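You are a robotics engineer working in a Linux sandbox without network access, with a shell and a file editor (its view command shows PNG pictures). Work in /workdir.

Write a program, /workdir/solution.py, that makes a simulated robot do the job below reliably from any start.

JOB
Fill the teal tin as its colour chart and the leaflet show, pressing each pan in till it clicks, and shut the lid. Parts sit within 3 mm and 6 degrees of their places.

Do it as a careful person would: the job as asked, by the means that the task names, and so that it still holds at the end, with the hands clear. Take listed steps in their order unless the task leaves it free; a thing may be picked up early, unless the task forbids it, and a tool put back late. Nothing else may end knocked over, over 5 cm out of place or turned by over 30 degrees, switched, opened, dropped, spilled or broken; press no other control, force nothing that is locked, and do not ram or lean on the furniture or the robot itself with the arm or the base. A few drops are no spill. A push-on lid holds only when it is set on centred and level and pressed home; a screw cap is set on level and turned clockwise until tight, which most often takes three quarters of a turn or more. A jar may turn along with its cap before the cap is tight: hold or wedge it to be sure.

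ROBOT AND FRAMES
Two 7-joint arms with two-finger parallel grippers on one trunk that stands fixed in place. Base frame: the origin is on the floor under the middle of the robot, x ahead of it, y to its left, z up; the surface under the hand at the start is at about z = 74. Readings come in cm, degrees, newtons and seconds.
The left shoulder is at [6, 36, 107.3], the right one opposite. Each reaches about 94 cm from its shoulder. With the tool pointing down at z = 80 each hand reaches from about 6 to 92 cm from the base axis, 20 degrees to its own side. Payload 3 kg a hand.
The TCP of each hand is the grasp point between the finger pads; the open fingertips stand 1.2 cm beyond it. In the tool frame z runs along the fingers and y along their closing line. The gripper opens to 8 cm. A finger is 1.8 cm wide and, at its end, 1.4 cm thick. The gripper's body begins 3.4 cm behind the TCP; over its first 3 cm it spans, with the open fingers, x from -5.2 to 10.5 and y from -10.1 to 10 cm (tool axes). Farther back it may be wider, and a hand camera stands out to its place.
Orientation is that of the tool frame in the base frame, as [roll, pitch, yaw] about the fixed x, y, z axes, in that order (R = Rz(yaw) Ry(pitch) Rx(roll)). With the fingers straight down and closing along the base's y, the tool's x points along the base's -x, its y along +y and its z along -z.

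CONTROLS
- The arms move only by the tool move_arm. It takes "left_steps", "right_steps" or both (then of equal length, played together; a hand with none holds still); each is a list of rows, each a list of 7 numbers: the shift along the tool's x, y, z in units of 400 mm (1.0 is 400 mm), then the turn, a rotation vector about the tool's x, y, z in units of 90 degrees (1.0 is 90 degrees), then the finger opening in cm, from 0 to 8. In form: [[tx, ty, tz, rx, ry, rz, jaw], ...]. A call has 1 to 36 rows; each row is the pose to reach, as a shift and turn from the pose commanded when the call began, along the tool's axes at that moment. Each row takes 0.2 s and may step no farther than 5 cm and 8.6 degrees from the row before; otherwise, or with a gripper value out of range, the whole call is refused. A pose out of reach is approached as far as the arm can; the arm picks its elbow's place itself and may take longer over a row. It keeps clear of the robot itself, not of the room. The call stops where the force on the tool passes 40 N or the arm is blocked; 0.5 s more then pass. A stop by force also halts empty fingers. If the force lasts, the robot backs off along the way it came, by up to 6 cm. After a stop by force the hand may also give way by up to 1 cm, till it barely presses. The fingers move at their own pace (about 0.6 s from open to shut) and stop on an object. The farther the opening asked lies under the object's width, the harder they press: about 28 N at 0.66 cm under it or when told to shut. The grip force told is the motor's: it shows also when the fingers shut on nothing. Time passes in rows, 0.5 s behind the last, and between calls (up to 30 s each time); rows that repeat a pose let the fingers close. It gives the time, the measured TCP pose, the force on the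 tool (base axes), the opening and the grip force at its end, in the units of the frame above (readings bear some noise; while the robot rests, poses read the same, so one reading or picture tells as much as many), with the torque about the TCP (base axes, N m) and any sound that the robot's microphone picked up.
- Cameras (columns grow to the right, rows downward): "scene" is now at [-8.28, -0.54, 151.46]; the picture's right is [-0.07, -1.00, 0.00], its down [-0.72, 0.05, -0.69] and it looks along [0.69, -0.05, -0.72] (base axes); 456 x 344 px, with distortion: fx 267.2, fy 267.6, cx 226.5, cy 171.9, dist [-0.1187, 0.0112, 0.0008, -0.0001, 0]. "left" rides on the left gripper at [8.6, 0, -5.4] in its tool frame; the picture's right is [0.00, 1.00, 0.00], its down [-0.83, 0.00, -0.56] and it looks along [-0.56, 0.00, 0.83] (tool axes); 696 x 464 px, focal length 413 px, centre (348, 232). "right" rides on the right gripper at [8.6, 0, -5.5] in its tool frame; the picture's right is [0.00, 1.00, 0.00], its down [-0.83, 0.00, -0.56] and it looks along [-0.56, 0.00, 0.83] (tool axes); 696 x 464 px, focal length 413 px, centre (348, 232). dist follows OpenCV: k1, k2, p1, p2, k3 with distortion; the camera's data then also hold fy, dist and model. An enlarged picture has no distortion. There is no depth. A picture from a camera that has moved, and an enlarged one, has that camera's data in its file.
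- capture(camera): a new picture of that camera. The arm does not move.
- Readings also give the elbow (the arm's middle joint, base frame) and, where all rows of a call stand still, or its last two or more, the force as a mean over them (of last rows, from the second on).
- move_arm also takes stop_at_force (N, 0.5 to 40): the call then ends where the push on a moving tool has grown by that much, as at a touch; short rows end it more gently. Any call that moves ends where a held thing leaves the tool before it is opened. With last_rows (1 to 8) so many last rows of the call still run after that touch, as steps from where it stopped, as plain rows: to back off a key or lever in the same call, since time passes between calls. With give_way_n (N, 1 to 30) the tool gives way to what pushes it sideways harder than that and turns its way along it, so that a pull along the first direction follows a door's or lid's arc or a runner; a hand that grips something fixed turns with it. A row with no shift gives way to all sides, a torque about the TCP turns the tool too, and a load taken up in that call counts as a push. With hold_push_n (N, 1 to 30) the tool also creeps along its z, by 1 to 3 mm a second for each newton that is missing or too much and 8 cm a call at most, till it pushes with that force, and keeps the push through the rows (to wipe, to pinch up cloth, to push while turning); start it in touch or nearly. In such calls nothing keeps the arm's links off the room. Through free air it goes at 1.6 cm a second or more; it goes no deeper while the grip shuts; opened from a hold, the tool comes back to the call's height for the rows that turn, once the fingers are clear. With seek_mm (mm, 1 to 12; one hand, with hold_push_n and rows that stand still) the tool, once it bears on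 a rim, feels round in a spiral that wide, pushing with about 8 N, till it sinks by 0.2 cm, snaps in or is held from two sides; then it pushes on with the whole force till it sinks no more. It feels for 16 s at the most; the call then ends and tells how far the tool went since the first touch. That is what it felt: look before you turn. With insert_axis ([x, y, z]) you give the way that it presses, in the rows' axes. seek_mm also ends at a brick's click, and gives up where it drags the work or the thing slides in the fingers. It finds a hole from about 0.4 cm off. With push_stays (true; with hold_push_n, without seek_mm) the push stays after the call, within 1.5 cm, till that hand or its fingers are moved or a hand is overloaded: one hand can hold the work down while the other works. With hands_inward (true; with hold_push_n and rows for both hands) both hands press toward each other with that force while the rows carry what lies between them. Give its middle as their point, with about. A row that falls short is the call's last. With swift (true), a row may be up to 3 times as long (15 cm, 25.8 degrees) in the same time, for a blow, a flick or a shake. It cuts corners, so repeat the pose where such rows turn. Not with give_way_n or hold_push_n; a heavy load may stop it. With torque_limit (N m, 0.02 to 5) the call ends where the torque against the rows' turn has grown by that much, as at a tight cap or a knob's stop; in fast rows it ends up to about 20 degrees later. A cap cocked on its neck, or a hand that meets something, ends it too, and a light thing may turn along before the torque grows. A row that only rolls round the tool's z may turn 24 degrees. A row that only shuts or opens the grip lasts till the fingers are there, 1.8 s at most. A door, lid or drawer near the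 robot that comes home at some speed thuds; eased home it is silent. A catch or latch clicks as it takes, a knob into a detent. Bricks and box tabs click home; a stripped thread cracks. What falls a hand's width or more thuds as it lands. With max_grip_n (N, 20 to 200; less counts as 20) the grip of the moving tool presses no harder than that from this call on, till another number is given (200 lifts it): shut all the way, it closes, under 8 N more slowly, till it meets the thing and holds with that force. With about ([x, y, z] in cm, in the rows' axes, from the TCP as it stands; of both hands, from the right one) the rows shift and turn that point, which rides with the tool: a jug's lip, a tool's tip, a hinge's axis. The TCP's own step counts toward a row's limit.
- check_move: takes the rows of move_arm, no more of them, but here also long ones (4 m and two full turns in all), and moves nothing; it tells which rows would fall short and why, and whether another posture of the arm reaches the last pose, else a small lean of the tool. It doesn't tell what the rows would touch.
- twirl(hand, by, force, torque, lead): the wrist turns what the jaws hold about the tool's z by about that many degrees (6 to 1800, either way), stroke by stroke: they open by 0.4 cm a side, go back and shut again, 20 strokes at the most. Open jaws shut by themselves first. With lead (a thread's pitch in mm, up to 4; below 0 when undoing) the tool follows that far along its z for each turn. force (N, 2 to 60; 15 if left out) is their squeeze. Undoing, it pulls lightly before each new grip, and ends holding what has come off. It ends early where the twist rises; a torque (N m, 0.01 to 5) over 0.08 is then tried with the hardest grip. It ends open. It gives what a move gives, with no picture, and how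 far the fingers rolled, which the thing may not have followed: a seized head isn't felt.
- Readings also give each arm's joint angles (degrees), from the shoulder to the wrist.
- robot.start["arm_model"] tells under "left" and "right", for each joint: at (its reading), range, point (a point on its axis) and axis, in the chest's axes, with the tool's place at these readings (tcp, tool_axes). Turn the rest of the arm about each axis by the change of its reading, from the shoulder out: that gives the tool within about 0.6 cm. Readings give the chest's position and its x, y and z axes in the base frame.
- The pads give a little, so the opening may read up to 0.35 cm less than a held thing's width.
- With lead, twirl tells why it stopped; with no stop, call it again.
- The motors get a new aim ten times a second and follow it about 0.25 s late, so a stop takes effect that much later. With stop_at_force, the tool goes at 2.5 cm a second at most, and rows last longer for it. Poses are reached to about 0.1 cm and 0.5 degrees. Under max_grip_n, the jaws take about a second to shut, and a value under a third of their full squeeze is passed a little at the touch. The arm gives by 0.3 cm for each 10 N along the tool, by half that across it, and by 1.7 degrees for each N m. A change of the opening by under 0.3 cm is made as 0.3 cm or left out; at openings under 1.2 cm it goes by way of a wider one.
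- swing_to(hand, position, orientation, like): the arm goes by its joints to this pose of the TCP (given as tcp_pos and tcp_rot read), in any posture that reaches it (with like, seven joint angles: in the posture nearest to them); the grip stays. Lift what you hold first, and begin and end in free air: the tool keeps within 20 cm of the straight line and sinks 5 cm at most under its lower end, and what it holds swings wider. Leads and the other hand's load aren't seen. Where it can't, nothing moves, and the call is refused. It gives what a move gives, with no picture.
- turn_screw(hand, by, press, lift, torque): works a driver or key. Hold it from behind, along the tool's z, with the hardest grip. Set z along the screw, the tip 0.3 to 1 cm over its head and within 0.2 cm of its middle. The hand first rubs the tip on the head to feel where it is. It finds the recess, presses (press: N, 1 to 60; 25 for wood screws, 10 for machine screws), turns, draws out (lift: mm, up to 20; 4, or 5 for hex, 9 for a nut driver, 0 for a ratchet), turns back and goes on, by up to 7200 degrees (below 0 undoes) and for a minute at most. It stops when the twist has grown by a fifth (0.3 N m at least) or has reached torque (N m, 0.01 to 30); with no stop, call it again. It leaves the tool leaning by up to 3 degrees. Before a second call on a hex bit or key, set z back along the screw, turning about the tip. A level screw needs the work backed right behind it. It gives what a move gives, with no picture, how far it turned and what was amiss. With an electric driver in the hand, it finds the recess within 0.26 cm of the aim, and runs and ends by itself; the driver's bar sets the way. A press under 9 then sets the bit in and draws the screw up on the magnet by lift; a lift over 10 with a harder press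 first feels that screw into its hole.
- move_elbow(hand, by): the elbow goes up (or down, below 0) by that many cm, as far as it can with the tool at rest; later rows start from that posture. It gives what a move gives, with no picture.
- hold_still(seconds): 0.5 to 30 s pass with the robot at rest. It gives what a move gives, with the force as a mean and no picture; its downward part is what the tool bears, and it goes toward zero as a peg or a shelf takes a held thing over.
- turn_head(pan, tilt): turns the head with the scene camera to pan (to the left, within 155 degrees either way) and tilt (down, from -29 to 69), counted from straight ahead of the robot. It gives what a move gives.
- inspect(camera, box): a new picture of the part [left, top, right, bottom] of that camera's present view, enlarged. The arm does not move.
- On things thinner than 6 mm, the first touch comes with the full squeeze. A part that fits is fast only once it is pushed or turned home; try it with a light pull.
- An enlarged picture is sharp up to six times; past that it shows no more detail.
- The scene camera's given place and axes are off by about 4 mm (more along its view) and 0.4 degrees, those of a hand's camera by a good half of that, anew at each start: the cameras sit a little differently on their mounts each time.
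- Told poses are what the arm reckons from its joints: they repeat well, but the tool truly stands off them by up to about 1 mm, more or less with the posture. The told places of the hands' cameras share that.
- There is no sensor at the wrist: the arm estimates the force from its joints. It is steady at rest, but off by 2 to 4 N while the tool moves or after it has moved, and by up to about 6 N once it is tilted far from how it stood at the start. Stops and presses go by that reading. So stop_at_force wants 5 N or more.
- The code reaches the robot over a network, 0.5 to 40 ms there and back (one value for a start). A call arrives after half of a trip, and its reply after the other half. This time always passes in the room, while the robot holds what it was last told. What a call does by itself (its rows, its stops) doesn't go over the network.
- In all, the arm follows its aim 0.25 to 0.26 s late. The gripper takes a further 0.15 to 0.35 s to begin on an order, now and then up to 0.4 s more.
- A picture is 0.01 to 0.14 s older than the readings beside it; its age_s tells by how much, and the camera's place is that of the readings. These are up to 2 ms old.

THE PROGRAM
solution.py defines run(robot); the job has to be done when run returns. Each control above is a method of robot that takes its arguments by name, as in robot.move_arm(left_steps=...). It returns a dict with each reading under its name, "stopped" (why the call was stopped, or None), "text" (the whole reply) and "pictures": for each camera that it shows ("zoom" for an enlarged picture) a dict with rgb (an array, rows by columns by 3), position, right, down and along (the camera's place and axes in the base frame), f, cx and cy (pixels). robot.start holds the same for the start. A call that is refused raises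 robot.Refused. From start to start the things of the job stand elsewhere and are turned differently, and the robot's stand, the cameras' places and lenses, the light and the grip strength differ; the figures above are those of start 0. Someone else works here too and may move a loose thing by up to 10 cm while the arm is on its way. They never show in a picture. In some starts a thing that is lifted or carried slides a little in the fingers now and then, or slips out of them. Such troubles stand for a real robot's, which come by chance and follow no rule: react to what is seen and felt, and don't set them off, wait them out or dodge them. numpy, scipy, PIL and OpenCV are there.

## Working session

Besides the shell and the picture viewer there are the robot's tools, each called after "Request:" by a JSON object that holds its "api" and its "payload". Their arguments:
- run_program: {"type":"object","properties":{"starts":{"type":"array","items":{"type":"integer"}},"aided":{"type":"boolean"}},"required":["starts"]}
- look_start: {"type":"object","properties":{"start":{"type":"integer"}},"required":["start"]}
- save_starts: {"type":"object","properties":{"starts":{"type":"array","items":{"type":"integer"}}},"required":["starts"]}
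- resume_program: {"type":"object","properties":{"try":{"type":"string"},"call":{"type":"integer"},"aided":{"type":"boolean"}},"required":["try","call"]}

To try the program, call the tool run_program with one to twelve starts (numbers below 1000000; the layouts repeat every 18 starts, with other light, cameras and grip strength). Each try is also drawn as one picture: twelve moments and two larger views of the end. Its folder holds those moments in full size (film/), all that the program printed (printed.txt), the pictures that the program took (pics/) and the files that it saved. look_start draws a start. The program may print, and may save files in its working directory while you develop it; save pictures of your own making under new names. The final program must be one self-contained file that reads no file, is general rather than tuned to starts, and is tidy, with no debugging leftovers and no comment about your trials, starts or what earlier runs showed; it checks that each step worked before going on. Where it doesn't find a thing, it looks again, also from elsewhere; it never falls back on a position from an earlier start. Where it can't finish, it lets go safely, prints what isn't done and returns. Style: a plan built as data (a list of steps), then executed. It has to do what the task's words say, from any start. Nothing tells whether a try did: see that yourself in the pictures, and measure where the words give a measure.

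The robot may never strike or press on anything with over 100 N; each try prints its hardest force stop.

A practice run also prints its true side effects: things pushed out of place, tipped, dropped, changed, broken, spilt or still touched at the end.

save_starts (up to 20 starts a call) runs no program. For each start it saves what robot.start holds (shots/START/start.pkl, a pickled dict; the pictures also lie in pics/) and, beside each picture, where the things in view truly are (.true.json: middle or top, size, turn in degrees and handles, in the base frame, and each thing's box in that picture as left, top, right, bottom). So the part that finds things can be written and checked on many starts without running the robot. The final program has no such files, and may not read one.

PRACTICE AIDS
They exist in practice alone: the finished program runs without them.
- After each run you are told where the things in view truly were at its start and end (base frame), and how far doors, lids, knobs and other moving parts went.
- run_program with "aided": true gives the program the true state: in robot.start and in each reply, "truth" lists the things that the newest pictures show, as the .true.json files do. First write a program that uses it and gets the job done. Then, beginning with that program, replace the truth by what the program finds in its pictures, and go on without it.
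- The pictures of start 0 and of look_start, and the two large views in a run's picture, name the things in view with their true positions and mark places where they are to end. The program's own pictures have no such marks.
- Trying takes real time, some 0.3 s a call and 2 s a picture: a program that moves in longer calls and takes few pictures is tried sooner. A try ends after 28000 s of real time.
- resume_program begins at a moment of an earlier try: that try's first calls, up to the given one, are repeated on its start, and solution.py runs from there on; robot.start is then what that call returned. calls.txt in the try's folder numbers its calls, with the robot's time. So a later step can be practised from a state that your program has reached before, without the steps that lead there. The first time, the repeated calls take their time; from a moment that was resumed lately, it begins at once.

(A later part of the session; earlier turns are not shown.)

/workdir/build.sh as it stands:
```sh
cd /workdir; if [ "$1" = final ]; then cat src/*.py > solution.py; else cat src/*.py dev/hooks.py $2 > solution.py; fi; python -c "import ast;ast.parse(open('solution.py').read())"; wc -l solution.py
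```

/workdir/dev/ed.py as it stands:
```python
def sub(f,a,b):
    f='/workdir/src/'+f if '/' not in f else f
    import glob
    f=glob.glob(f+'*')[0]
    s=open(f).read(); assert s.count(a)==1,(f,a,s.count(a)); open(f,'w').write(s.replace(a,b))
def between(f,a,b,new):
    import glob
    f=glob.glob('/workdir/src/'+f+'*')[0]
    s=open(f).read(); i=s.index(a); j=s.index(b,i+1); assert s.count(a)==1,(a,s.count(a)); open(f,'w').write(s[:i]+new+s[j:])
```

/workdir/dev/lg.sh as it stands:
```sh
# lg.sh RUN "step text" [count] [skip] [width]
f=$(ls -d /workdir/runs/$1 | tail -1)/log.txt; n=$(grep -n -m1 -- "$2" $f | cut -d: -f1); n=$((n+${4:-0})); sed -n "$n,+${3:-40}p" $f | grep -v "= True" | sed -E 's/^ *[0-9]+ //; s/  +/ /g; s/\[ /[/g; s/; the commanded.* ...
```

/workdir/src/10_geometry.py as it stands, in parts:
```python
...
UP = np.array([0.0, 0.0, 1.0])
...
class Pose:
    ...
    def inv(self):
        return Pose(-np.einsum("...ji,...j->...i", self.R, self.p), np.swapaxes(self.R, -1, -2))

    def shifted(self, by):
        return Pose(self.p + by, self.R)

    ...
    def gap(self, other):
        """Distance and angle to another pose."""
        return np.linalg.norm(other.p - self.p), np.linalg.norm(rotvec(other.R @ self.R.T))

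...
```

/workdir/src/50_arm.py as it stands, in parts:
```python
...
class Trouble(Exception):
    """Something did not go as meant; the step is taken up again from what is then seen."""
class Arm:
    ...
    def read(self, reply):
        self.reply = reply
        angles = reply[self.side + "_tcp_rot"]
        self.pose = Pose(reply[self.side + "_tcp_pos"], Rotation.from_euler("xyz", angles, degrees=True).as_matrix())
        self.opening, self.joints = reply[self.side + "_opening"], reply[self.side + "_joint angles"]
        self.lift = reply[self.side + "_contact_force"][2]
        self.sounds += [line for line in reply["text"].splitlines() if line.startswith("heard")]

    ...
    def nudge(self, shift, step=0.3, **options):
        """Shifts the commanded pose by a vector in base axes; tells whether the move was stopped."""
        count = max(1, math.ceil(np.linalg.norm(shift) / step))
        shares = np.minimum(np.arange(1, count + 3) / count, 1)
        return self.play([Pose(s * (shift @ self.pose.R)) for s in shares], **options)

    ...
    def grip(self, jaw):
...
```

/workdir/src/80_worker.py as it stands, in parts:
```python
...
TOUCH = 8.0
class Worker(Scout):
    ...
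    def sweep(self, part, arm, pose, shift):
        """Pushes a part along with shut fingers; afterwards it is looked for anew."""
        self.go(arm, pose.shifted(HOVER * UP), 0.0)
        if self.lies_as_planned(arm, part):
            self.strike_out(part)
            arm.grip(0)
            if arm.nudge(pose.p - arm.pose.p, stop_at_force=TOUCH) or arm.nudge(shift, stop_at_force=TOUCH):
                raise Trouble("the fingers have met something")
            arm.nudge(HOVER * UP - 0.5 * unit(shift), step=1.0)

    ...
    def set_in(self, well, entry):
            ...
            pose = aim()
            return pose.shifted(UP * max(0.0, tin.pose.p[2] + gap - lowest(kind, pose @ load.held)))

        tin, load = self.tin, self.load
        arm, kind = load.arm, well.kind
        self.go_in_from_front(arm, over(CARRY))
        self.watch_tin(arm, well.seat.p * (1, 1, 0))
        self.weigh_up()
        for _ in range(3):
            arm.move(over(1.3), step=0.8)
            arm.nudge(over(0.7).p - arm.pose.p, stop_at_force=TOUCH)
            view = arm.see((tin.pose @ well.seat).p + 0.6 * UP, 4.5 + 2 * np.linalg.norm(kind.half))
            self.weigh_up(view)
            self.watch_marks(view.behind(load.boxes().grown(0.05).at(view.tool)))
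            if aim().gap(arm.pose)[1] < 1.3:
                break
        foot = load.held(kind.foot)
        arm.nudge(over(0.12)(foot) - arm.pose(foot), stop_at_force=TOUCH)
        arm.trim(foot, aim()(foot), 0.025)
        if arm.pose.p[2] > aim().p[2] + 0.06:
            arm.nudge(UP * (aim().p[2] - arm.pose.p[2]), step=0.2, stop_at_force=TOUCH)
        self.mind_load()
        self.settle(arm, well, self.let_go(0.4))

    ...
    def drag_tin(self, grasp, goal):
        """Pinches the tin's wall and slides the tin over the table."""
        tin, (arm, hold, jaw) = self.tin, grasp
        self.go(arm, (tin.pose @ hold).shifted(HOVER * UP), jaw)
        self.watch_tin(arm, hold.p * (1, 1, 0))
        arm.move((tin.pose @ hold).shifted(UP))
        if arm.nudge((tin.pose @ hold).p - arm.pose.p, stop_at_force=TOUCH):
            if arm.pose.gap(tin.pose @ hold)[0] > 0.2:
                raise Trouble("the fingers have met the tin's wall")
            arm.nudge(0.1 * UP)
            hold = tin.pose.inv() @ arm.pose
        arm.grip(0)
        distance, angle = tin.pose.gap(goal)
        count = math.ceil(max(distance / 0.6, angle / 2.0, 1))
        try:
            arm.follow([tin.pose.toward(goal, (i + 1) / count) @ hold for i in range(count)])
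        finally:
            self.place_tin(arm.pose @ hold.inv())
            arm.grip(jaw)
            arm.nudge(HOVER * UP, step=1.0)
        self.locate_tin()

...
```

Request:
{"api": "run_program", "payload": {"starts": [98,99,100,101,102,103,104,105,106,107,108,109]}}

```text
start 98: the program ran to its end; ended at 684 s after 540 calls; force stops 0; side effects: none; picture: runs/040_start98/film.png
truly, at the start (base frame, cm): teal tin middle [67.3, -5.5, 74.8], turned -90.0 degrees; white eraser middle [67.8, -40.8, 75.3], turned 13.0 degrees; travel brush middle [75.6, -30.5, 76.2], turned -90.0 degrees; large green pan middle [55.3, 28.1, 75.4], turned 47.0 degrees; large red pan middle [60.8, 20.3, 75.4], turned -100.0 degrees; large grey pan middle [56.3, 8.6, 75.2], turned 25.0 degrees; large blue pan middle [61.0, 25.5, 75.4], turned -60.0 degrees; large yellow pan middle [68.2, 27.3, 75.4], turned -144.0 degrees; large brown pan middle [66.6, 14.8, 75.4], turned 81.0 degrees; large pink pan middle [73.5, 19.2, 75.4], turned -119.0 degrees; large black pan middle [59.0, 15.7, 75.4], turned 102.0 degrees; large teal pan middle [72.0, 12.4, 75.4], turned 113.0 degrees; large purple pan middle [57.4, -30.6, 75.4], turned 167.0 degrees; large beige pan middle [70.8, -20.1, 75.3], turned -111.0 degrees; large orange pan middle [60.6, -39.3, 75.4], turned 98.0 degrees; round gold pan middle [69.5, -29.5, 75.4], turned -7.0 degrees
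truly, at the end (base frame, cm): teal tin middle [67.7, -5.5, 74.8], turned -90.0 degrees; white eraser middle [64.1, -14.0, 75.1], turned -90.0 degrees; travel brush middle [67.7, -5.6, 75.5], turned -90.0 degrees; large green pan middle [64.2, 1.0, 75.1], turned 90.0 degrees; large red pan middle [71.2, -1.7, 75.1], turned -90.0 degrees; large grey pan middle [64.2, -7.1, 75.1], turned 90.0 degrees; large blue pan middle [71.2, -9.8, 75.1], turned 90.0 degrees; large yellow pan middle [71.2, 3.7, 75.1], turned -90.0 degrees; large brown pan middle [64.2, -4.4, 75.1], turned 90.0 degrees; large pink pan middle [71.2, -4.4, 75.1], turned -90.0 degrees; large black pan middle [64.2, -9.8, 75.1], turned 90.0 degrees; large teal pan middle [64.2, 3.7, 75.1], turned 90.0 degrees; large purple pan middle [71.2, -7.1, 75.1], turned 90.0 degrees; large beige pan middle [64.2, -1.7, 75.1], turned 90.0 degrees; large orange pan middle [71.2, 1.0, 75.1], turned 91.0 degrees; round gold pan middle [71.2, -14.0, 75.1], turned -122.0 degrees
The tin is filled and shut.
calls 540 real 402 s

start 99: the program ran to its end; ended at 618 s after 501 calls; force stops 0; side effects: none; picture: runs/040_start99/film.png
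truly, at the start (base frame, cm): teal tin middle [62.3, -10.5, 74.8], turned -90.0 degrees; white eraser middle [56.9, -40.2, 75.4], turned 19.0 degrees; travel brush middle [67.8, -34.4, 76.2], turned -87.0 degrees; large green pan middle [52.5, 22.9, 75.4], turned 121.0 degrees; large red pan middle [55.3, 12.1, 75.4], turned 87.0 degrees; large grey pan middle [52.3, 2.6, 74.8], turned 93.0 degrees; large blue pan middle [55.1, 17.7, 75.4], turned -166.0 degrees; large yellow pan middle [64.8, 13.5, 75.4], turned -96.0 degrees; large brown pan middle [61.1, 4.0, 74.8], turned 43.0 degrees; large pink pan middle [70.2, 23.8, 75.4], turned 83.0 degrees; large black pan middle [71.7, 16.0, 75.4], turned -90.0 degrees; large teal pan middle [58.8, 23.8, 75.4], turned -165.0 degrees; large purple pan middle [59.0, -26.1, 75.4], turned -5.0 degrees; large beige pan middle [53.7, -32.8, 75.4], turned -16.0 degrees; large orange pan middle [64.3, -42.4, 75.4], turned 75.0 degrees; round gold pan middle [63.6, -27.6, 75.4], turned -102.0 degrees
truly, at the end (base frame, cm): teal tin middle [63.0, -10.3, 74.8], turned -90.0 degrees; white eraser middle [59.5, -18.8, 75.1], turned -90.0 degrees; travel brush middle [62.9, -10.4, 75.5], turned -91.0 degrees; large green pan middle [59.5, -3.8, 75.1], turned -91.0 degrees; large red pan middle [66.5, -6.5, 75.1], turned -91.0 degrees; large grey pan middle [59.5, -11.9, 75.1], turned 90.0 degrees; large blue pan middle [66.4, -14.6, 75.1], turned 89.0 degrees; large yellow pan middle [66.5, -1.1, 75.1], turned -90.0 degrees; large brown pan middle [59.5, -9.2, 75.1], turned -91.0 degrees; large pink pan middle [66.5, -9.2, 75.1], turned 91.0 degrees; large black pan middle [59.4, -14.6, 75.1], turned -90.0 degrees; large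 teal pan middle [59.5, -1.1, 75.1], turned -91.0 degrees; large purple pan middle [66.5, -11.9, 75.1], turned -90.0 degrees; large beige pan middle [59.5, -6.5, 75.1], turned -90.0 degrees; large orange pan middle [66.5, -3.8, 75.1], turned 89.0 degrees; round gold pan middle [66.4, -18.8, 75.1], turned -108.0 degrees
The tin is filled and shut.
calls 501 real 362 s

start 100: the program ran to its end; ended at 741 s after 576 calls; force stops 0; side effects: none; picture: runs/040_start100/film.png
truly, at the start (base frame, cm): teal tin middle [70.0, -6.5, 74.8], turned -97.0 degrees; white eraser middle [63.8, -35.5, 75.4], turned -150.0 degrees; travel brush middle [75.6, -30.5, 76.2], turned -90.0 degrees; large green pan middle [60.0, 9.7, 75.4], turned -12.0 degrees; large red pan middle [65.6, 16.6, 75.4], turned -95.0 degrees; large grey pan middle [56.0, 12.5, 75.4], turned 174.0 degrees; large blue pan middle [56.0, 26.0, 75.4], turned 64.0 degrees; large yellow pan middle [69.1, 21.5, 75.4], turned -134.0 degrees; large brown pan middle [66.3, 12.9, 75.4], turned -86.0 degrees; large pink pan middle [75.0, 23.2, 75.4], turned 6.0 degrees; large black pan middle [67.8, 8.5, 75.2], turned 69.0 degrees; large teal pan middle [76.7, 15.1, 75.4], turned 33.0 degrees; large purple pan middle [70.5, -26.1, 75.4], turned 130.0 degrees; large beige pan middle [69.1, -34.0, 75.4], turned 106.0 degrees; large orange pan middle [54.1, -39.3, 75.4], turned 48.0 degrees; round gold pan middle [63.3, -25.6, 75.4], turned 24.0 degrees
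truly, at the end (base frame, cm): teal tin middle [70.5, -6.4, 74.8], turned -97.0 degrees; white eraser middle [66.0, -14.4, 75.1], turned 83.0 degrees; travel brush middle [70.5, -6.4, 75.5], turned -97.0 degrees; large green pan middle [67.9, 0.5, 75.1], turned 83.0 degrees; large red pan middle [74.5, -3.1, 75.1], turned -97.0 degrees; large grey pan middle [66.9, -7.6, 75.1], turned -97.0 degrees; large blue pan middle [73.5, -11.1, 75.1], turned 83.0 degrees; large yellow pan middle [75.2, 2.3, 75.1], turned -97.0 degrees; large brown pan middle [67.2, -4.9, 75.1], turned -97.0 degrees; large pink pan middle [74.1, -5.8, 75.1], turned -97.0 degrees; large black pan middle [66.5, -10.3, 75.1], turned -97.0 degrees; large teal pan middle [68.2, 3.1, 75.1], turned 82.0 degrees; large purple pan middle [73.8, -8.5, 75.1], turned 83.0 degrees; large beige pan middle [67.5, -2.2, 75.1], turned 84.0 degrees; large orange pan middle [74.8, -0.4, 75.1], turned 83.0 degrees; round gold pan middle [72.9, -15.3, 75.1], turned -99.0 degrees
set in the front row, pan 5: the pan has slipped from the fingers
The tin is filled and shut.
calls 576 real 420 s

start 101: the program ran to its end; ended at 670 s after 542 calls; force stops 0; side effects: none; picture: runs/040_start101/film.png
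truly, at the start (base frame, cm): teal tin middle [69.7, -15.6, 74.8], turned -94.0 degrees; white eraser middle [67.6, -48.0, 75.4], turned -150.0 degrees; travel brush middle [75.6, -40.5, 76.2], turned -90.0 degrees; large green pan middle [58.1, 16.0, 75.4], turned -83.0 degrees; large red pan middle [60.8, 8.8, 75.4], turned 84.0 degrees; large grey pan middle [58.9, 2.8, 75.4], turned -85.0 degrees; large blue pan middle [62.6, 17.3, 75.4], turned 20.0 degrees; large yellow pan middle [65.3, -0.9, 75.2], turned 84.0 degrees; large brown pan middle [68.0, 15.8, 75.4], turned 74.0 degrees; large pink pan middle [57.9, -2.3, 75.1], turned 150.0 degrees; large black pan middle [74.5, 10.3, 75.4], turned -85.0 degrees; large teal pan middle [72.3, 0.9, 75.4], turned -81.0 degrees; large purple pan middle [59.4, -35.9, 75.4], turned 67.0 degrees; large beige pan middle [57.8, -40.5, 75.4], turned -86.0 degrees; large orange pan middle [60.5, -51.2, 75.2], turned 77.0 degrees; round gold pan middle [65.5, -34.2, 75.4], turned -171.0 degrees
truly, at the end (base frame, cm): teal tin middle [70.3, -15.3, 74.8], turned -95.0 degrees; white eraser middle [66.0, -23.5, 75.1], turned 85.0 degrees; travel brush middle [70.3, -15.2, 75.5], turned -94.0 degrees; large green pan middle [67.3, -8.5, 75.1], turned -94.0 degrees; large red pan middle [74.1, -11.8, 75.1], turned -94.0 degrees; large grey pan middle [66.6, -16.6, 75.1], turned -95.0 degrees; large blue pan middle [73.4, -19.8, 75.1], turned -94.0 degrees; large yellow pan middle [74.5, -6.4, 75.1], turned 85.0 degrees; large brown pan middle [66.9, -13.9, 75.1], turned -96.0 degrees; large pink pan middle [73.8, -14.5, 75.1], turned 85.0 degrees; large black pan middle [66.4, -19.3, 75.1], turned 85.0 degrees; large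 teal pan middle [67.5, -5.8, 75.1], turned -94.0 degrees; large purple pan middle [73.6, -17.2, 75.1], turned 84.0 degrees; large beige pan middle [67.1, -11.2, 75.1], turned -96.0 degrees; large orange pan middle [74.3, -9.1, 75.1], turned 86.0 degrees; round gold pan middle [73.0, -24.0, 75.1], turned 171.0 degrees
set in the back row, pan 1: the pan is not where it was
The tin is filled and shut.
calls 542 real 394 s

start 102: the program ran to its end; ended at 755 s after 584 calls; force stops 0; side effects: none; picture: runs/040_start102/film.png
truly, at the start (base frame, cm): teal tin middle [76.3, -15.9, 74.8], turned -88.0 degrees; white eraser middle [67.7, -49.9, 75.4], turned -71.0 degrees; travel brush middle [80.0, -39.8, 76.2], turned -88.0 degrees; large green pan middle [65.6, 16.2, 75.4], turned -139.0 degrees; large red pan middle [65.8, 7.8, 75.4], turned -179.0 degrees; large grey pan middle [63.3, 2.9, 75.4], turned -88.0 degrees; large blue pan middle [80.1, 9.4, 75.4], turned -92.0 degrees; large yellow pan middle [77.2, 16.5, 75.4], turned -96.0 degrees; large brown pan middle [74.3, 4.7, 75.4], turned -108.0 degrees; large pink pan middle [60.1, 17.3, 75.4], turned 78.0 degrees; large black pan middle [67.4, -0.3, 75.4], turned -1.0 degrees; large teal pan middle [81.7, 1.2, 75.4], turned -24.0 degrees; large purple pan middle [64.6, -28.3, 75.1], turned 95.0 degrees; large beige pan middle [66.3, -39.6, 75.4], turned 145.0 degrees; large orange pan middle [61.0, -51.6, 75.2], turned -148.0 degrees; round gold pan middle [71.8, -38.6, 75.4], turned 129.0 degrees
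truly, at the end (base frame, cm): teal tin middle [72.6, -15.7, 74.8], turned -103.0 degrees; white eraser middle [67.4, -23.2, 75.1], turned -102.0 degrees; travel brush middle [72.6, -15.7, 75.5], turned -102.0 degrees; large green pan middle [70.6, -8.6, 75.1], turned -102.0 degrees; large red pan middle [76.9, -12.7, 75.1], turned 78.0 degrees; large grey pan middle [68.9, -16.5, 75.1], turned -103.0 degrees; large blue pan middle [75.1, -20.6, 75.1], turned -103.0 degrees; large yellow pan middle [78.0, -7.4, 75.1], turned -103.0 degrees; large brown pan middle [69.5, -13.8, 75.1], turned 77.0 degrees; large pink pan middle [76.3, -15.4, 75.1], turned -102.0 degrees; large black pan middle [68.3, -19.1, 75.1], turned -104.0 degrees; large teal pan middle [71.2, -5.9, 75.1], turned 78.0 degrees; large purple pan middle [75.7, -18.0, 75.1], turned 77.0 degrees; large beige pan middle [70.0, -11.2, 75.1], turned 77.0 degrees; large orange pan middle [77.5, -10.1, 75.1], turned -102.0 degrees; round gold pan middle [74.2, -24.7, 75.1], turned 73.0 degrees
The tin is filled and shut.
calls 584 real 458 s

start 103: the program ran to its end; ended at 746 s after 577 calls; force stops 0; side effects: none; picture: runs/040_start103/film.png
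truly, at the start (base frame, cm): teal tin middle [75.0, -2.0, 74.8], turned -92.0 degrees; white eraser middle [69.4, -33.6, 75.4], turned 14.0 degrees; travel brush middle [80.6, -25.5, 76.2], turned -90.0 degrees; large green pan middle [61.9, 32.1, 75.4], turned -123.0 degrees; large red pan middle [75.6, 14.5, 75.4], turned -179.0 degrees; large grey pan middle [60.9, 18.7, 75.4], turned -166.0 degrees; large blue pan middle [71.4, 30.8, 75.4], turned -84.0 degrees; large yellow pan middle [75.5, 25.7, 75.4], turned -19.0 degrees; large brown pan middle [67.4, 14.6, 75.4], turned -115.0 degrees; large pink pan middle [80.2, 31.8, 75.4], turned 0.0 degrees; large black pan middle [80.4, 22.2, 75.4], turned -46.0 degrees; large teal pan middle [61.3, 13.2, 75.1], turned -75.0 degrees; large purple pan middle [68.6, -24.5, 75.4], turned -144.0 degrees; large beige pan middle [76.5, -25.2, 75.4], turned -132.0 degrees; large orange pan middle [64.1, -33.6, 75.4], turned -93.0 degrees; round gold pan middle [63.1, -27.6, 75.4], turned -74.0 degrees
truly, at the end (base frame, cm): teal tin middle [69.9, -1.9, 74.8], turned -99.0 degrees; white eraser middle [65.1, -9.7, 75.1], turned -99.0 degrees; travel brush middle [69.9, -2.0, 75.5], turned -99.0 degrees; large green pan middle [67.5, 5.0, 75.1], turned -99.0 degrees; large red pan middle [74.0, 1.3, 75.1], turned -98.0 degrees; large grey pan middle [66.2, -3.0, 75.1], turned -99.0 degrees; large blue pan middle [72.7, -6.7, 75.1], turned -99.0 degrees; large yellow pan middle [74.8, 6.6, 75.1], turned 82.0 degrees; large brown pan middle [66.6, -0.3, 75.1], turned -99.0 degrees; large pink pan middle [73.5, -1.4, 75.1], turned 81.0 degrees; large black pan middle [65.8, -5.6, 75.1], turned 81.0 degrees; large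 teal pan middle [67.9, 7.7, 75.1], turned -99.0 degrees; large purple pan middle [73.1, -4.1, 75.1], turned 81.0 degrees; large beige pan middle [67.1, 2.4, 75.1], turned 81.0 degrees; large orange pan middle [74.4, 3.9, 75.1], turned 81.0 degrees; round gold pan middle [72.0, -10.9, 75.1], turned -161.0 degrees
bring the tin within reach: the fingers have met the tin's wall
The tin is filled and shut.
calls 577 real 422 s

start 104: the program ran to its end; ended at 622 s after 508 calls; force stops 0; side effects: none; picture: runs/040_start104/film.png
truly, at the start (base frame, cm): teal tin middle [57.3, -15.5, 74.8], turned -90.0 degrees; white eraser middle [52.8, -43.4, 75.4], turned 171.0 degrees; travel brush middle [65.2, -41.3, 76.2], turned -94.0 degrees; large green pan middle [46.4, 18.4, 75.4], turned 153.0 degrees; large red pan middle [48.3, 9.5, 75.4], turned -96.0 degrees; large grey pan middle [45.6, 2.8, 75.4], turned -63.0 degrees; large blue pan middle [56.3, 19.2, 75.4], turned -20.0 degrees; large yellow pan middle [52.1, 5.2, 75.4], turned -177.0 degrees; large brown pan middle [66.3, 11.3, 75.4], turned 40.0 degrees; large pink pan middle [61.5, 16.9, 75.4], turned 38.0 degrees; large black pan middle [59.0, -1.5, 75.1], turned 86.0 degrees; large teal pan middle [63.3, 5.0, 75.4], turned 37.0 degrees; large purple pan middle [58.6, -31.0, 75.4], turned 166.0 degrees; large beige pan middle [52.7, -35.9, 75.4], turned -171.0 degrees; large orange pan middle [44.3, -46.5, 75.4], turned 43.0 degrees; round gold pan middle [60.9, -42.2, 75.4], turned 68.0 degrees
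truly, at the end (base frame, cm): teal tin middle [57.6, -15.1, 74.8], turned -91.0 degrees; white eraser middle [54.0, -23.5, 75.1], turned 89.0 degrees; travel brush middle [57.6, -15.1, 75.5], turned -91.0 degrees; large green pan middle [54.2, -8.5, 75.1], turned 89.0 degrees; large red pan middle [61.2, -11.3, 75.1], turned 89.0 degrees; large grey pan middle [54.1, -16.6, 75.1], turned -91.0 degrees; large blue pan middle [61.0, -19.4, 75.1], turned -91.0 degrees; large yellow pan middle [61.2, -5.9, 75.1], turned -90.0 degrees; large brown pan middle [54.1, -13.9, 75.1], turned -91.0 degrees; large pink pan middle [61.1, -14.0, 75.1], turned -91.0 degrees; large black pan middle [54.1, -19.3, 75.1], turned 89.0 degrees; large teal pan middle [54.2, -5.8, 75.1], turned 89.0 degrees; large purple pan middle [61.1, -16.7, 75.1], turned 89.0 degrees; large beige pan middle [54.2, -11.2, 75.1], turned 89.0 degrees; large orange pan middle [61.2, -8.6, 75.1], turned 89.0 degrees; round gold pan middle [61.0, -23.6, 75.1], turned 116.0 degrees
set in the front row, pan 5: the pan is not where it was
The tin is filled and shut.
calls 508 real 404 s

start 105: the program ran to its end; ended at 1049 s after 712 calls; force stops 0; side effects: none; picture: runs/040_start105/film.png
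truly, at the start (base frame, cm): teal tin middle [82.6, -15.7, 74.8], turned 76.0 degrees; white eraser middle [74.9, -45.4, 75.4], turned -151.0 degrees; travel brush middle [85.6, -40.5, 76.2], turned -90.0 degrees; large green pan middle [70.1, 17.2, 75.4], turned -32.0 degrees; large red pan middle [70.2, 10.0, 75.4], turned 18.0 degrees; large grey pan middle [70.0, 2.8, 75.4], turned 10.0 degrees; large blue pan middle [75.4, 11.4, 75.4], turned -63.0 degrees; large yellow pan middle [81.3, 15.3, 75.4], turned -98.0 degrees; large brown pan middle [74.8, 3.4, 75.4], turned 118.0 degrees; large pink pan middle [86.6, 16.3, 75.4], turned -9.0 degrees; large black pan middle [84.3, 9.5, 75.4], turned -88.0 degrees; large teal pan middle [84.3, 2.9, 75.4], turned -83.0 degrees; large purple pan middle [68.7, -34.9, 75.4], turned 14.0 degrees; large beige pan middle [79.2, -37.0, 75.4], turned -145.0 degrees; large orange pan middle [62.9, -45.8, 75.1], turned 50.0 degrees; round gold pan middle [75.0, -31.9, 75.4], turned 17.0 degrees
truly, at the end (base frame, cm): teal tin middle [76.2, -15.5, 74.8], turned 97.0 degrees; white eraser middle [78.6, -6.6, 75.1], turned -82.0 degrees; travel brush middle [76.2, -15.5, 75.5], turned 97.0 degrees; large green pan middle [80.5, -21.5, 75.1], turned 97.0 degrees; large red pan middle [73.2, -19.7, 75.1], turned -83.0 degrees; large grey pan middle [79.4, -13.4, 75.1], turned 98.0 degrees; large blue pan middle [72.1, -11.7, 75.1], turned 97.0 degrees; large yellow pan middle [73.9, -25.0, 75.1], turned -83.0 degrees; large brown pan middle [79.8, -16.1, 75.1], turned 97.0 degrees; large pink pan middle [72.8, -17.0, 75.1], turned 97.0 degrees; large black pan middle [79.1, -10.8, 75.1], turned -82.0 degrees; large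 teal pan middle [80.8, -24.1, 75.1], turned -83.0 degrees; large purple pan middle [72.5, -14.3, 75.1], turned 98.0 degrees; large beige pan middle [80.1, -18.8, 75.1], turned -83.0 degrees; large orange pan middle [73.5, -22.4, 75.1], turned -83.0 degrees; round gold pan middle [71.6, -7.5, 75.1], turned -172.0 degrees
set in the front row, pan 6: the right hand was stopped in row 16 (right hand): the held thing left the tool
The tin is filled and shut.
calls 712 real 540 s

start 106: the program ran to its end; ended at 695 s after 555 calls; force stops 0; side effects: none; picture: runs/040_start106/film.png
truly, at the start (base frame, cm): teal tin middle [63.6, -10.4, 74.8], turned -91.0 degrees; white eraser middle [59.9, -45.2, 75.4], turned -56.0 degrees; travel brush middle [70.6, -35.5, 76.2], turned -90.0 degrees; large green pan middle [53.3, 18.5, 75.4], turned -18.0 degrees; large red pan middle [53.0, 12.6, 75.4], turned -108.0 degrees; large grey pan middle [51.2, 5.9, 75.4], turned -32.0 degrees; large blue pan middle [49.9, 23.6, 75.4], turned -173.0 degrees; large yellow pan middle [60.7, 20.8, 75.4], turned 96.0 degrees; large brown pan middle [59.6, 2.5, 75.1], turned -85.0 degrees; large pink pan middle [71.5, 22.9, 75.4], turned 110.0 degrees; large black pan middle [63.7, 10.5, 75.4], turned -78.0 degrees; large teal pan middle [69.8, 9.5, 75.4], turned -3.0 degrees; large purple pan middle [51.1, -39.4, 75.4], turned 49.0 degrees; large beige pan middle [54.9, -24.5, 75.1], turned -97.0 degrees; large orange pan middle [54.4, -45.9, 75.3], turned -62.0 degrees; round gold pan middle [63.7, -24.8, 75.2], turned -95.0 degrees
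truly, at the end (base frame, cm): teal tin middle [64.1, -10.4, 74.8], turned -91.0 degrees; white eraser middle [60.4, -18.8, 75.1], turned -93.0 degrees; travel brush middle [64.1, -10.4, 75.5], turned -91.0 degrees; large green pan middle [60.7, -3.8, 75.1], turned 89.0 degrees; large red pan middle [67.6, -6.7, 75.1], turned 89.0 degrees; large grey pan middle [60.5, -11.9, 75.1], turned -91.0 degrees; large blue pan middle [67.5, -14.8, 75.1], turned 89.0 degrees; large yellow pan middle [67.8, -1.3, 75.1], turned 89.0 degrees; large brown pan middle [60.6, -9.2, 75.1], turned 88.0 degrees; large pink pan middle [67.6, -9.4, 75.1], turned 88.0 degrees; large black pan middle [60.5, -14.6, 75.1], turned -91.0 degrees; large teal pan middle [60.8, -1.1, 75.1], turned 89.0 degrees; large purple pan middle [67.5, -12.1, 75.1], turned 89.0 degrees; large beige pan middle [60.6, -6.5, 75.1], turned -92.0 degrees; large orange pan middle [67.7, -4.0, 75.1], turned -91.0 degrees; round gold pan middle [67.4, -19.0, 75.1], turned -155.0 degrees
The tin is filled and shut.
calls 555 real 407 s

start 107: the program ran to its end; ended at 699 s after 550 calls; force stops 0; side effects: none; picture: runs/040_start107/film.png
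truly, at the start (base frame, cm): teal tin middle [62.3, -5.5, 74.8], turned -90.0 degrees; white eraser middle [56.4, -40.7, 75.4], turned -168.0 degrees; travel brush middle [70.6, -30.5, 76.2], turned -90.0 degrees; large green pan middle [52.8, 25.4, 75.4], turned -81.0 degrees; large red pan middle [52.7, 19.5, 75.4], turned -68.0 degrees; large grey pan middle [55.1, 10.0, 75.4], turned 1.0 degrees; large blue pan middle [60.8, 27.5, 75.4], turned -6.0 degrees; large yellow pan middle [61.3, 19.5, 75.4], turned -88.0 degrees; large brown pan middle [64.8, 9.0, 75.2], turned -160.0 degrees; large pink pan middle [66.2, 24.9, 75.4], turned -44.0 degrees; large black pan middle [67.2, 19.3, 75.4], turned 32.0 degrees; large teal pan middle [70.1, 8.4, 74.8], turned 78.0 degrees; large purple pan middle [64.9, -19.7, 75.2], turned -102.0 degrees; large beige pan middle [51.2, -27.6, 75.4], turned 33.0 degrees; large orange pan middle [51.1, -40.8, 75.3], turned 151.0 degrees; round gold pan middle [63.6, -25.2, 75.4], turned -33.0 degrees
truly, at the end (base frame, cm): teal tin middle [62.7, -5.6, 74.8], turned -90.0 degrees; white eraser middle [59.2, -14.1, 75.1], turned 89.0 degrees; travel brush middle [62.7, -5.5, 75.5], turned -90.0 degrees; large green pan middle [59.3, 0.9, 75.1], turned -91.0 degrees; large red pan middle [66.2, -1.8, 75.1], turned -90.0 degrees; large grey pan middle [59.2, -7.2, 75.1], turned -89.0 degrees; large blue pan middle [66.2, -9.9, 75.1], turned 90.0 degrees; large yellow pan middle [66.3, 3.6, 75.1], turned -90.0 degrees; large brown pan middle [59.2, -4.5, 75.1], turned 90.0 degrees; large pink pan middle [66.2, -4.5, 75.1], turned 89.0 degrees; large black pan middle [59.2, -9.9, 75.1], turned 90.0 degrees; large teal pan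 middle [59.3, 3.6, 75.1], turned 90.0 degrees; large purple pan middle [66.2, -7.2, 75.1], turned 90.0 degrees; large beige pan middle [59.2, -1.8, 75.1], turned -90.0 degrees; large orange pan middle [66.3, 0.9, 75.1], turned 90.0 degrees; round gold pan middle [66.2, -14.1, 75.1], turned -145.0 degrees
set in the back row, pan 4: the pan is not where it was
The tin is filled and shut.
calls 550 real 402 s

start 108: the program ran to its end; ended at 657 s after 540 calls; force stops 0; side effects: none; picture: runs/040_start108/film.png
truly, at the start (base frame, cm): teal tin middle [66.1, -6.3, 74.8], turned -83.0 degrees; white eraser middle [61.5, -36.1, 75.4], turned 149.0 degrees; travel brush middle [75.6, -30.5, 76.2], turned -90.0 degrees; large green pan middle [58.2, 27.8, 75.4], turned -89.0 degrees; large red pan middle [55.9, 24.4, 75.4], turned -93.0 degrees; large grey pan middle [55.4, 13.9, 75.4], turned -136.0 degrees; large blue pan middle [55.5, 20.3, 75.4], turned -72.0 degrees; large yellow pan middle [68.6, 20.0, 75.4], turned 144.0 degrees; large brown pan middle [67.9, 26.3, 75.4], turned 121.0 degrees; large pink pan middle [62.7, 15.1, 75.4], turned -23.0 degrees; large black pan middle [76.4, 23.0, 75.4], turned -91.0 degrees; large teal pan middle [70.9, 11.4, 75.4], turned -77.0 degrees; large purple pan middle [69.5, -33.7, 75.4], turned -167.0 degrees; large beige pan middle [55.9, -29.0, 75.4], turned 6.0 degrees; large orange pan middle [65.7, -42.1, 75.1], turned 37.0 degrees; round gold pan middle [63.5, -21.9, 75.4], turned -114.0 degrees
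truly, at the end (base frame, cm): teal tin middle [66.6, -6.0, 74.8], turned -83.0 degrees; white eraser middle [64.1, -14.9, 75.1], turned 97.0 degrees; travel brush middle [66.6, -6.1, 75.5], turned -82.0 degrees; large green pan middle [62.4, 0.1, 75.1], turned -84.0 degrees; large red pan middle [69.7, -1.8, 75.1], turned 97.0 degrees; large grey pan middle [63.3, -8.0, 75.1], turned 96.0 degrees; large blue pan middle [70.6, -9.9, 75.1], turned -84.0 degrees; large yellow pan middle [69.0, 3.5, 75.1], turned -83.0 degrees; large brown pan middle [63.0, -5.3, 75.1], turned 97.0 degrees; large pink pan middle [70.0, -4.5, 75.1], turned -83.0 degrees; large black pan middle [63.6, -10.7, 75.1], turned -83.0 degrees; large teal pan middle [62.1, 2.7, 75.1], turned 97.0 degrees; large purple pan middle [70.3, -7.2, 75.1], turned 97.0 degrees; large beige pan middle [62.7, -2.6, 75.1], turned -84.0 degrees; large orange pan middle [69.3, 0.9, 75.1], turned 97.0 degrees; round gold pan middle [71.1, -14.0, 75.1], turned -159.0 degrees
set in the front row, pan 5: the left hand was stopped in row 9 (left hand): the held thing left the tool
The tin is filled and shut.
calls 540 real 419 s

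start 109: the program ran to its end; ended at 583 s after 490 calls; force stops 0; side effects: none; picture: runs/040_start109/film.png
truly, at the start (base frame, cm): teal tin middle [56.6, -0.7, 74.8], turned -92.0 degrees; white eraser middle [53.4, -29.1, 75.4], turned 47.0 degrees; travel brush middle [64.9, -25.9, 76.2], turned -95.0 degrees; large green pan middle [47.9, 33.7, 75.4], turned -113.0 degrees; large red pan middle [56.9, 21.5, 75.4], turned 165.0 degrees; large grey pan middle [48.7, 20.4, 75.4], turned -97.0 degrees; large blue pan middle [58.6, 32.2, 75.4], turned -92.0 degrees; large yellow pan middle [56.2, 27.3, 75.4], turned 65.0 degrees; large brown pan middle [56.9, 14.3, 75.1], turned 95.0 degrees; large pink pan middle [64.6, 29.3, 75.4], turned 61.0 degrees; large black pan middle [65.6, 24.5, 75.4], turned -97.0 degrees; large teal pan middle [47.1, 27.1, 75.4], turned -173.0 degrees; large purple pan middle [48.0, -29.1, 75.4], turned 19.0 degrees; large beige pan middle [47.7, -21.3, 75.4], turned 20.0 degrees; large orange pan middle [58.6, -34.5, 75.4], turned 16.0 degrees; round gold pan middle [59.8, -20.4, 75.4], turned 119.0 degrees
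truly, at the end (base frame, cm): teal tin middle [57.1, -0.6, 74.8], turned -91.0 degrees; white eraser middle [53.3, -9.0, 75.1], turned -92.0 degrees; travel brush middle [57.0, -0.6, 75.5], turned -91.0 degrees; large green pan middle [53.7, 6.0, 75.1], turned -91.0 degrees; large red pan middle [60.6, 3.2, 75.1], turned 89.0 degrees; large grey pan middle [53.5, -2.1, 75.1], turned -92.0 degrees; large blue pan middle [60.5, -4.9, 75.1], turned -90.0 degrees; large yellow pan middle [60.8, 8.5, 75.1], turned 88.0 degrees; large brown pan middle [53.6, 0.6, 75.1], turned 89.0 degrees; large pink pan middle [60.6, 0.5, 75.1], turned 89.0 degrees; large black pan middle [53.5, -4.8, 75.1], turned -91.0 degrees; large teal pan middle [53.8, 8.7, 75.1], turned -92.0 degrees; large purple pan middle [60.5, -2.2, 75.1], turned -92.0 degrees; large beige pan middle [53.6, 3.3, 75.1], turned 89.0 degrees; large orange pan middle [60.7, 5.8, 75.1], turned -91.0 degrees; round gold pan middle [60.4, -9.1, 75.1], turned 104.0 degrees
The tin is filled and shut.
calls 490 real 336 s
```

```bash
cd /workdir; sh dev/lg.sh 040_start103 'STEP bring the tin' 24 0 260; grep -h "stopped" runs/039_*/log.txt runs/040_*/log.txt | sed -E 's/^ *[0-9]+ //; s/  +/ /g; s/\[ /[/g; s/ t [0-9.]+ j \[[^]]*\] e \[[^]]*\]//' | cut -c1-150 | head -50; sed -n '/^class Tin/,/def __init__/p' src/35_things.py
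```

```text
c49 #### STEP bring the tin within reach
c49 bring_tin_near
c50 . l 11 [75.49 9.45 79.57] [179.8 0.4 178.2] F [-1. -1. 1.] o 1.34
c51 watch_tin p51 ([74.96 -1.96 74.65] y-91.7 t0.2) s1.00 n665) d [-0.15 -0.08 -0.15] 0.2
c52 . l 2 [75.25 9.21 76.98] [179.7 -0.1 178.2] F [-0. -1. 1.] o 1.34
c53 . l 6 [75.33 9.28 76.7 ] [179.7 -0.2 178.2] F [-1. 0. 0.] o 1.34 stopped in row 4 (left hand): the force on the tool changed by as much as was asked
c53 !! bring_tin_near the fingers have met the tin's wall
c53 recover
c54 . l 5 [75.29 9.25 79.75] [179.8 -0.1 178.2] F [-0. -0. 0.] o 1.34
c55 . l 14 [58.27 15.91 107.27] [-179.7 0.1 158.9] F [-1. -2. 2.] o 1.34
c56 . l swing_to [37.97 40. 107.3 ] [179.9 0.1 179.9] F [0. -0. 2.] o 1.34
c56 locate_tin
c57 . r 15 [66.33 -6.16 97.63] [179.9 -2.2 -153.7] F [-1. 2. 1.] o 7.99
c59 locate_tin p59 ([75.11 -1.89 74.78] y-91.7 t0.2) s1.00 n2704) d [-0. 0.01 -0.02] 0.1
c59 bring_tin_near
c60 . r 8 [56.12 -11.19 107.32] [179.9 0.1 -153.6] F [-0. 1. 2.] o 7.99
c61 . r swing_to [37.99 -40.04 107.25] [180. 0.1 179.9] F [0. 1. 3.] o 7.99
c62 . l 17 [75.52 9.42 91.37] [-179.9 -0.2 178.4] F [0. 0. 1.] o 1.34
c63 . l 4 [75.47 9.27 79.61] [-179.9 -0.2 178.3] F [-1. -0. 1.] o 1.34
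c64 watch_tin p64 ([75. -2. 74.63] y-91.8 t0.2) s1.00 n673) d [-0.11 -0.11 -0.15] 0.2
c65 . l 2 [75.36 9.31 76.98] [179.7 0.4 178.4] F [-0. -1. 1.] o 1.34
c66 . l 6 [75.36 9.24 75.93] [179.7 0.4 178.3] F [-1. -1. 3.] o 1.34
c67 . l 3 [75.36 9.23 75.94] [179.7 0.5 178.2] F [-4. -2. 8.] o 0.24
c68 . l 11 [70.83 9.16 76.05] [-179.5 -0.1 171.2] F [1. -1. -0.] o 0.24
c69 . l 3 [70.85 9.19 76.13] [-179.8 -0.1 171.3] F [-0. 1. 2.] o 1.34
c213 . l 16 [49.93 3.56 79.29] [179.6 0. 178.6] F [-1. 2. 1.] o 0.0 stopped in row 13 (left hand): the held thing left the tool; the commanded pose is
c213 !! set_in the left hand was stopped in row 13 (left hand): the held thing left the tool
c213 !! fill the left hand was stopped in row 13 (left hand): the held thing left the tool
c347 . l 9 [47.66 0.66 79.82] [-179.4 0.9 178.7] F [-1. 2. -1.] o 0.0 stopped in row 9 (left hand): the held thing left the tool; the commanded pose i
c347 !! set_in the left hand was stopped in row 9 (left hand): the held thing left the tool
c347 !! fill the left hand was stopped in row 9 (left hand): the held thing left the tool
c55 . r 6 [55.14 -12.42 76.82] [179.9 0. -86.2] F [0. 1. -1.] o 1.32 stopped in row 4 (right hand): the force on the tool changed by as much as was as
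c53 . l 6 [75.33 9.28 76.7 ] [179.7 -0.2 178.2] F [-1. 0. 0.] o 1.34 stopped in row 4 (left hand): the force on the tool changed by as much as was ask
c575 . r 17 [74.77 -3.96 79.41] [-179.5 -0.4 8.1] F [0. 2. 1.] o 0.0 stopped in row 16 (right hand): the held thing left the tool; the commanded pose 
c575 !! set_in the right hand was stopped in row 16 (right hand): the held thing left the tool
c575 !! fill the right hand was stopped in row 16 (right hand): the held thing left the tool
c376 . l 11 [57.15 -3.97 79.3 ] [179.7 -0.2 175.9] F [1. 1. -1.] o 0.0 stopped in row 9 (left hand): the held thing left the tool; the commanded pose 
c376 !! set_in the left hand was stopped in row 9 (left hand): the held thing left the tool
c376 !! fill the left hand was stopped in row 9 (left hand): the held thing left the tool
c127 . r 4 [60.26 3.07 77.13] [179.8 0. 178.9] F [0. -0. -0.] o 2.14 stopped in row 4 (right hand): the force on the tool changed by as much as was as
class Tin:
    """The tin. Its frame lies in the middle of the tray's top: x along the rows, y toward the hinge."""

    HALF = np.array([11.3, 7.0])
    TRAY = 0.8
    RIM = 0.42
    WALL = 0.14
    HINGE = np.array([0.0, 7.0, 0.4])
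    LID_DEPTH = 1.25
    AJAR = 7.0
    CHART_DEPTH = 1.1
    CHART_LANE = 0.4
    SWATCH_HALF = (1.1, 1.6)
    CRADLES = Boxes.spans(*((x - 0.25, x + 0.25, -0.9, 0.9, 0, 0.8) for x in (-8.9, -3.2, 3.2, 8.9)))
    DECK = Boxes.spans((-HALF[0], HALF[0], -HALF[1], HALF[1], -TRAY, -0.03))
    round = False

    def __init__(self):
```

View /workdir/runs/040_start105/film.png

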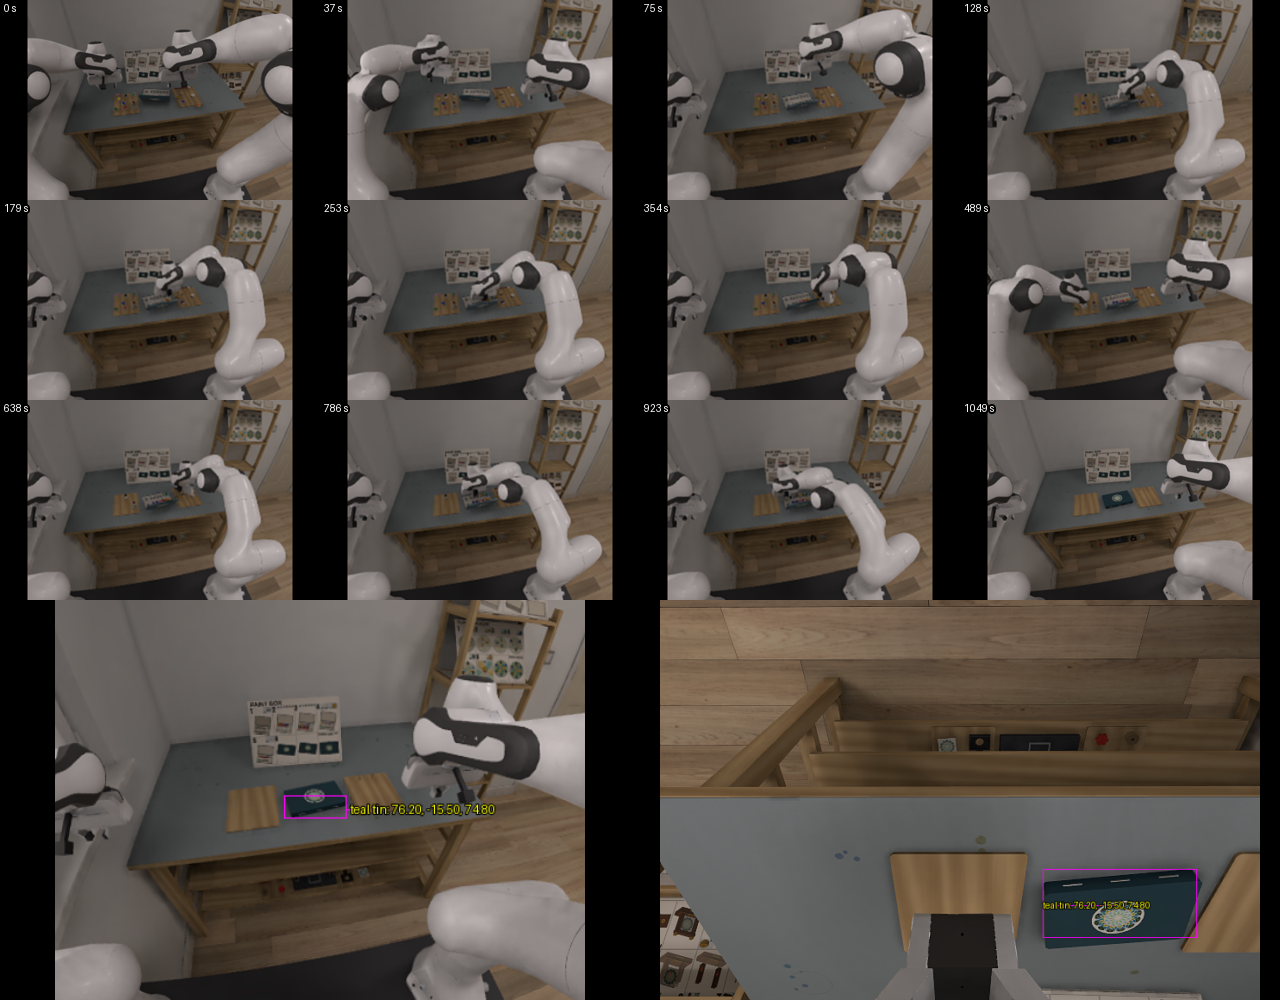

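```bash
cd /workdir; python - <<'E'
exec(open('dev/ed.py').read())
between('80','''        if arm.nudge((tin.pose @ hold).p - arm.pose.p, stop_at_force=TOUCH):''','''        arm.grip(0)
        distance, angle''','''        for hold in (hold.shifted(higher * UP) for higher in (0, 0.1, 0.2)):
            pass
''') if False else None
sub('80','''        if arm.nudge((tin.pose @ hold).p - arm.pose.p, stop_at_force=TOUCH):
            if arm.pose.gap(tin.pose @ hold)[0] > 0.2:
                raise Trouble("the fingers have met the tin's wall")
            arm.nudge(0.1 * UP)
            hold = tin.pose.inv() @ arm.pose
        arm.grip(0)
''','''        for _ in range(3):
            if not arm.nudge((tin.pose @ hold).p - arm.pose.p, stop_at_force=TOUCH):
                break
            hold = hold.shifted(0.1 * UP)
        else:
            raise Trouble("the fingers have met the tin's wall")
        arm.grip(0)
''')
E
sed -n '/def drag_tin/,/def lid_way/p' src/80_worker.py; sed -n '/^class Pose/,/^def level/p' src/10_geometry.py | head -70; sh build.sh dev; grep -n "commanded pose" runs/040_start103/log.txt | cut -c100-400
```

```text
    def drag_tin(self, grasp, goal):
        """Pinches the tin's wall and slides the tin over the table."""
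        tin, (arm, hold, jaw) = self.tin, grasp
        self.go(arm, (tin.pose @ hold).shifted(HOVER * UP), jaw)
        self.watch_tin(arm, hold.p * (1, 1, 0))
        arm.move((tin.pose @ hold).shifted(UP))
        for _ in range(3):
            if not arm.nudge((tin.pose @ hold).p - arm.pose.p, stop_at_force=TOUCH):
                break
            hold = hold.shifted(0.1 * UP)
        else:
            raise Trouble("the fingers have met the tin's wall")
        arm.grip(0)
        distance, angle = tin.pose.gap(goal)
        count = math.ceil(max(distance / 0.6, angle / 2.0, 1))
        try:
            arm.follow([tin.pose.toward(goal, (i + 1) / count) @ hold for i in range(count)])
        finally:
            self.place_tin(arm.pose @ hold.inv())
            arm.grip(jaw)
            arm.nudge(HOVER * UP, step=1.0)
        self.locate_tin()

    def lid_way(self):
class Pose:
    """A rigid placement, or a stack of them: position p and rotation R."""

    def __init__(self, p=(0, 0, 0), R=None):
        self.p = np.array(p, float)
        self.R = np.eye(3) if R is None else np.array(R, float)

    @staticmethod
    def stack(poses):
        return Pose(np.reshape([pose.p for pose in poses], (-1, 3)), np.reshape([pose.R for pose in poses], (-1, 3, 3)))

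    def __getitem__(self, index):
        return Pose(self.p[index], self.R[index])

    def __call__(self, points):
        return np.einsum("...ij,...j->...i", self.R, points) + self.p

    def __matmul__(self, other):
        return Pose(self(other.p), self.R @ other.R)

    def inv(self):
        return Pose(-np.einsum("...ji,...j->...i", self.R, self.p), np.swapaxes(self.R, -1, -2))

    def shifted(self, by):
        return Pose(self.p + by, self.R)

    def along(self, by):
        """Shifted along its own axes."""
        return Pose(self(by), self.R)

    def toward(self, other, share):
        w = rotvec(other.R @ self.R.T)
        return Pose(self.p + share * (other.p - self.p), from_rotvec(share * w) @ self.R)

    def gap(self, other):
        """Distance and angle to another pose."""
        return np.linalg.norm(other.p - self.p), np.linalg.norm(rotvec(other.R @ self.R.T))

    @property
    def yaw(self):
        return heading(self.R[..., 0])

    @property
    def tilt(self):
        return angle_between(self.R[..., 2], UP)


def turned(R):
    return Pose(R=R)


def level(x, y, z, yaw=0.0):
2438 solution.py
  8 72 -9 49 24] e [ 36  27 116] stopped in row 4 (left hand): the force on the tool changed by as much as was asked; the commanded pose now lies on the row's line, as far along as th
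```

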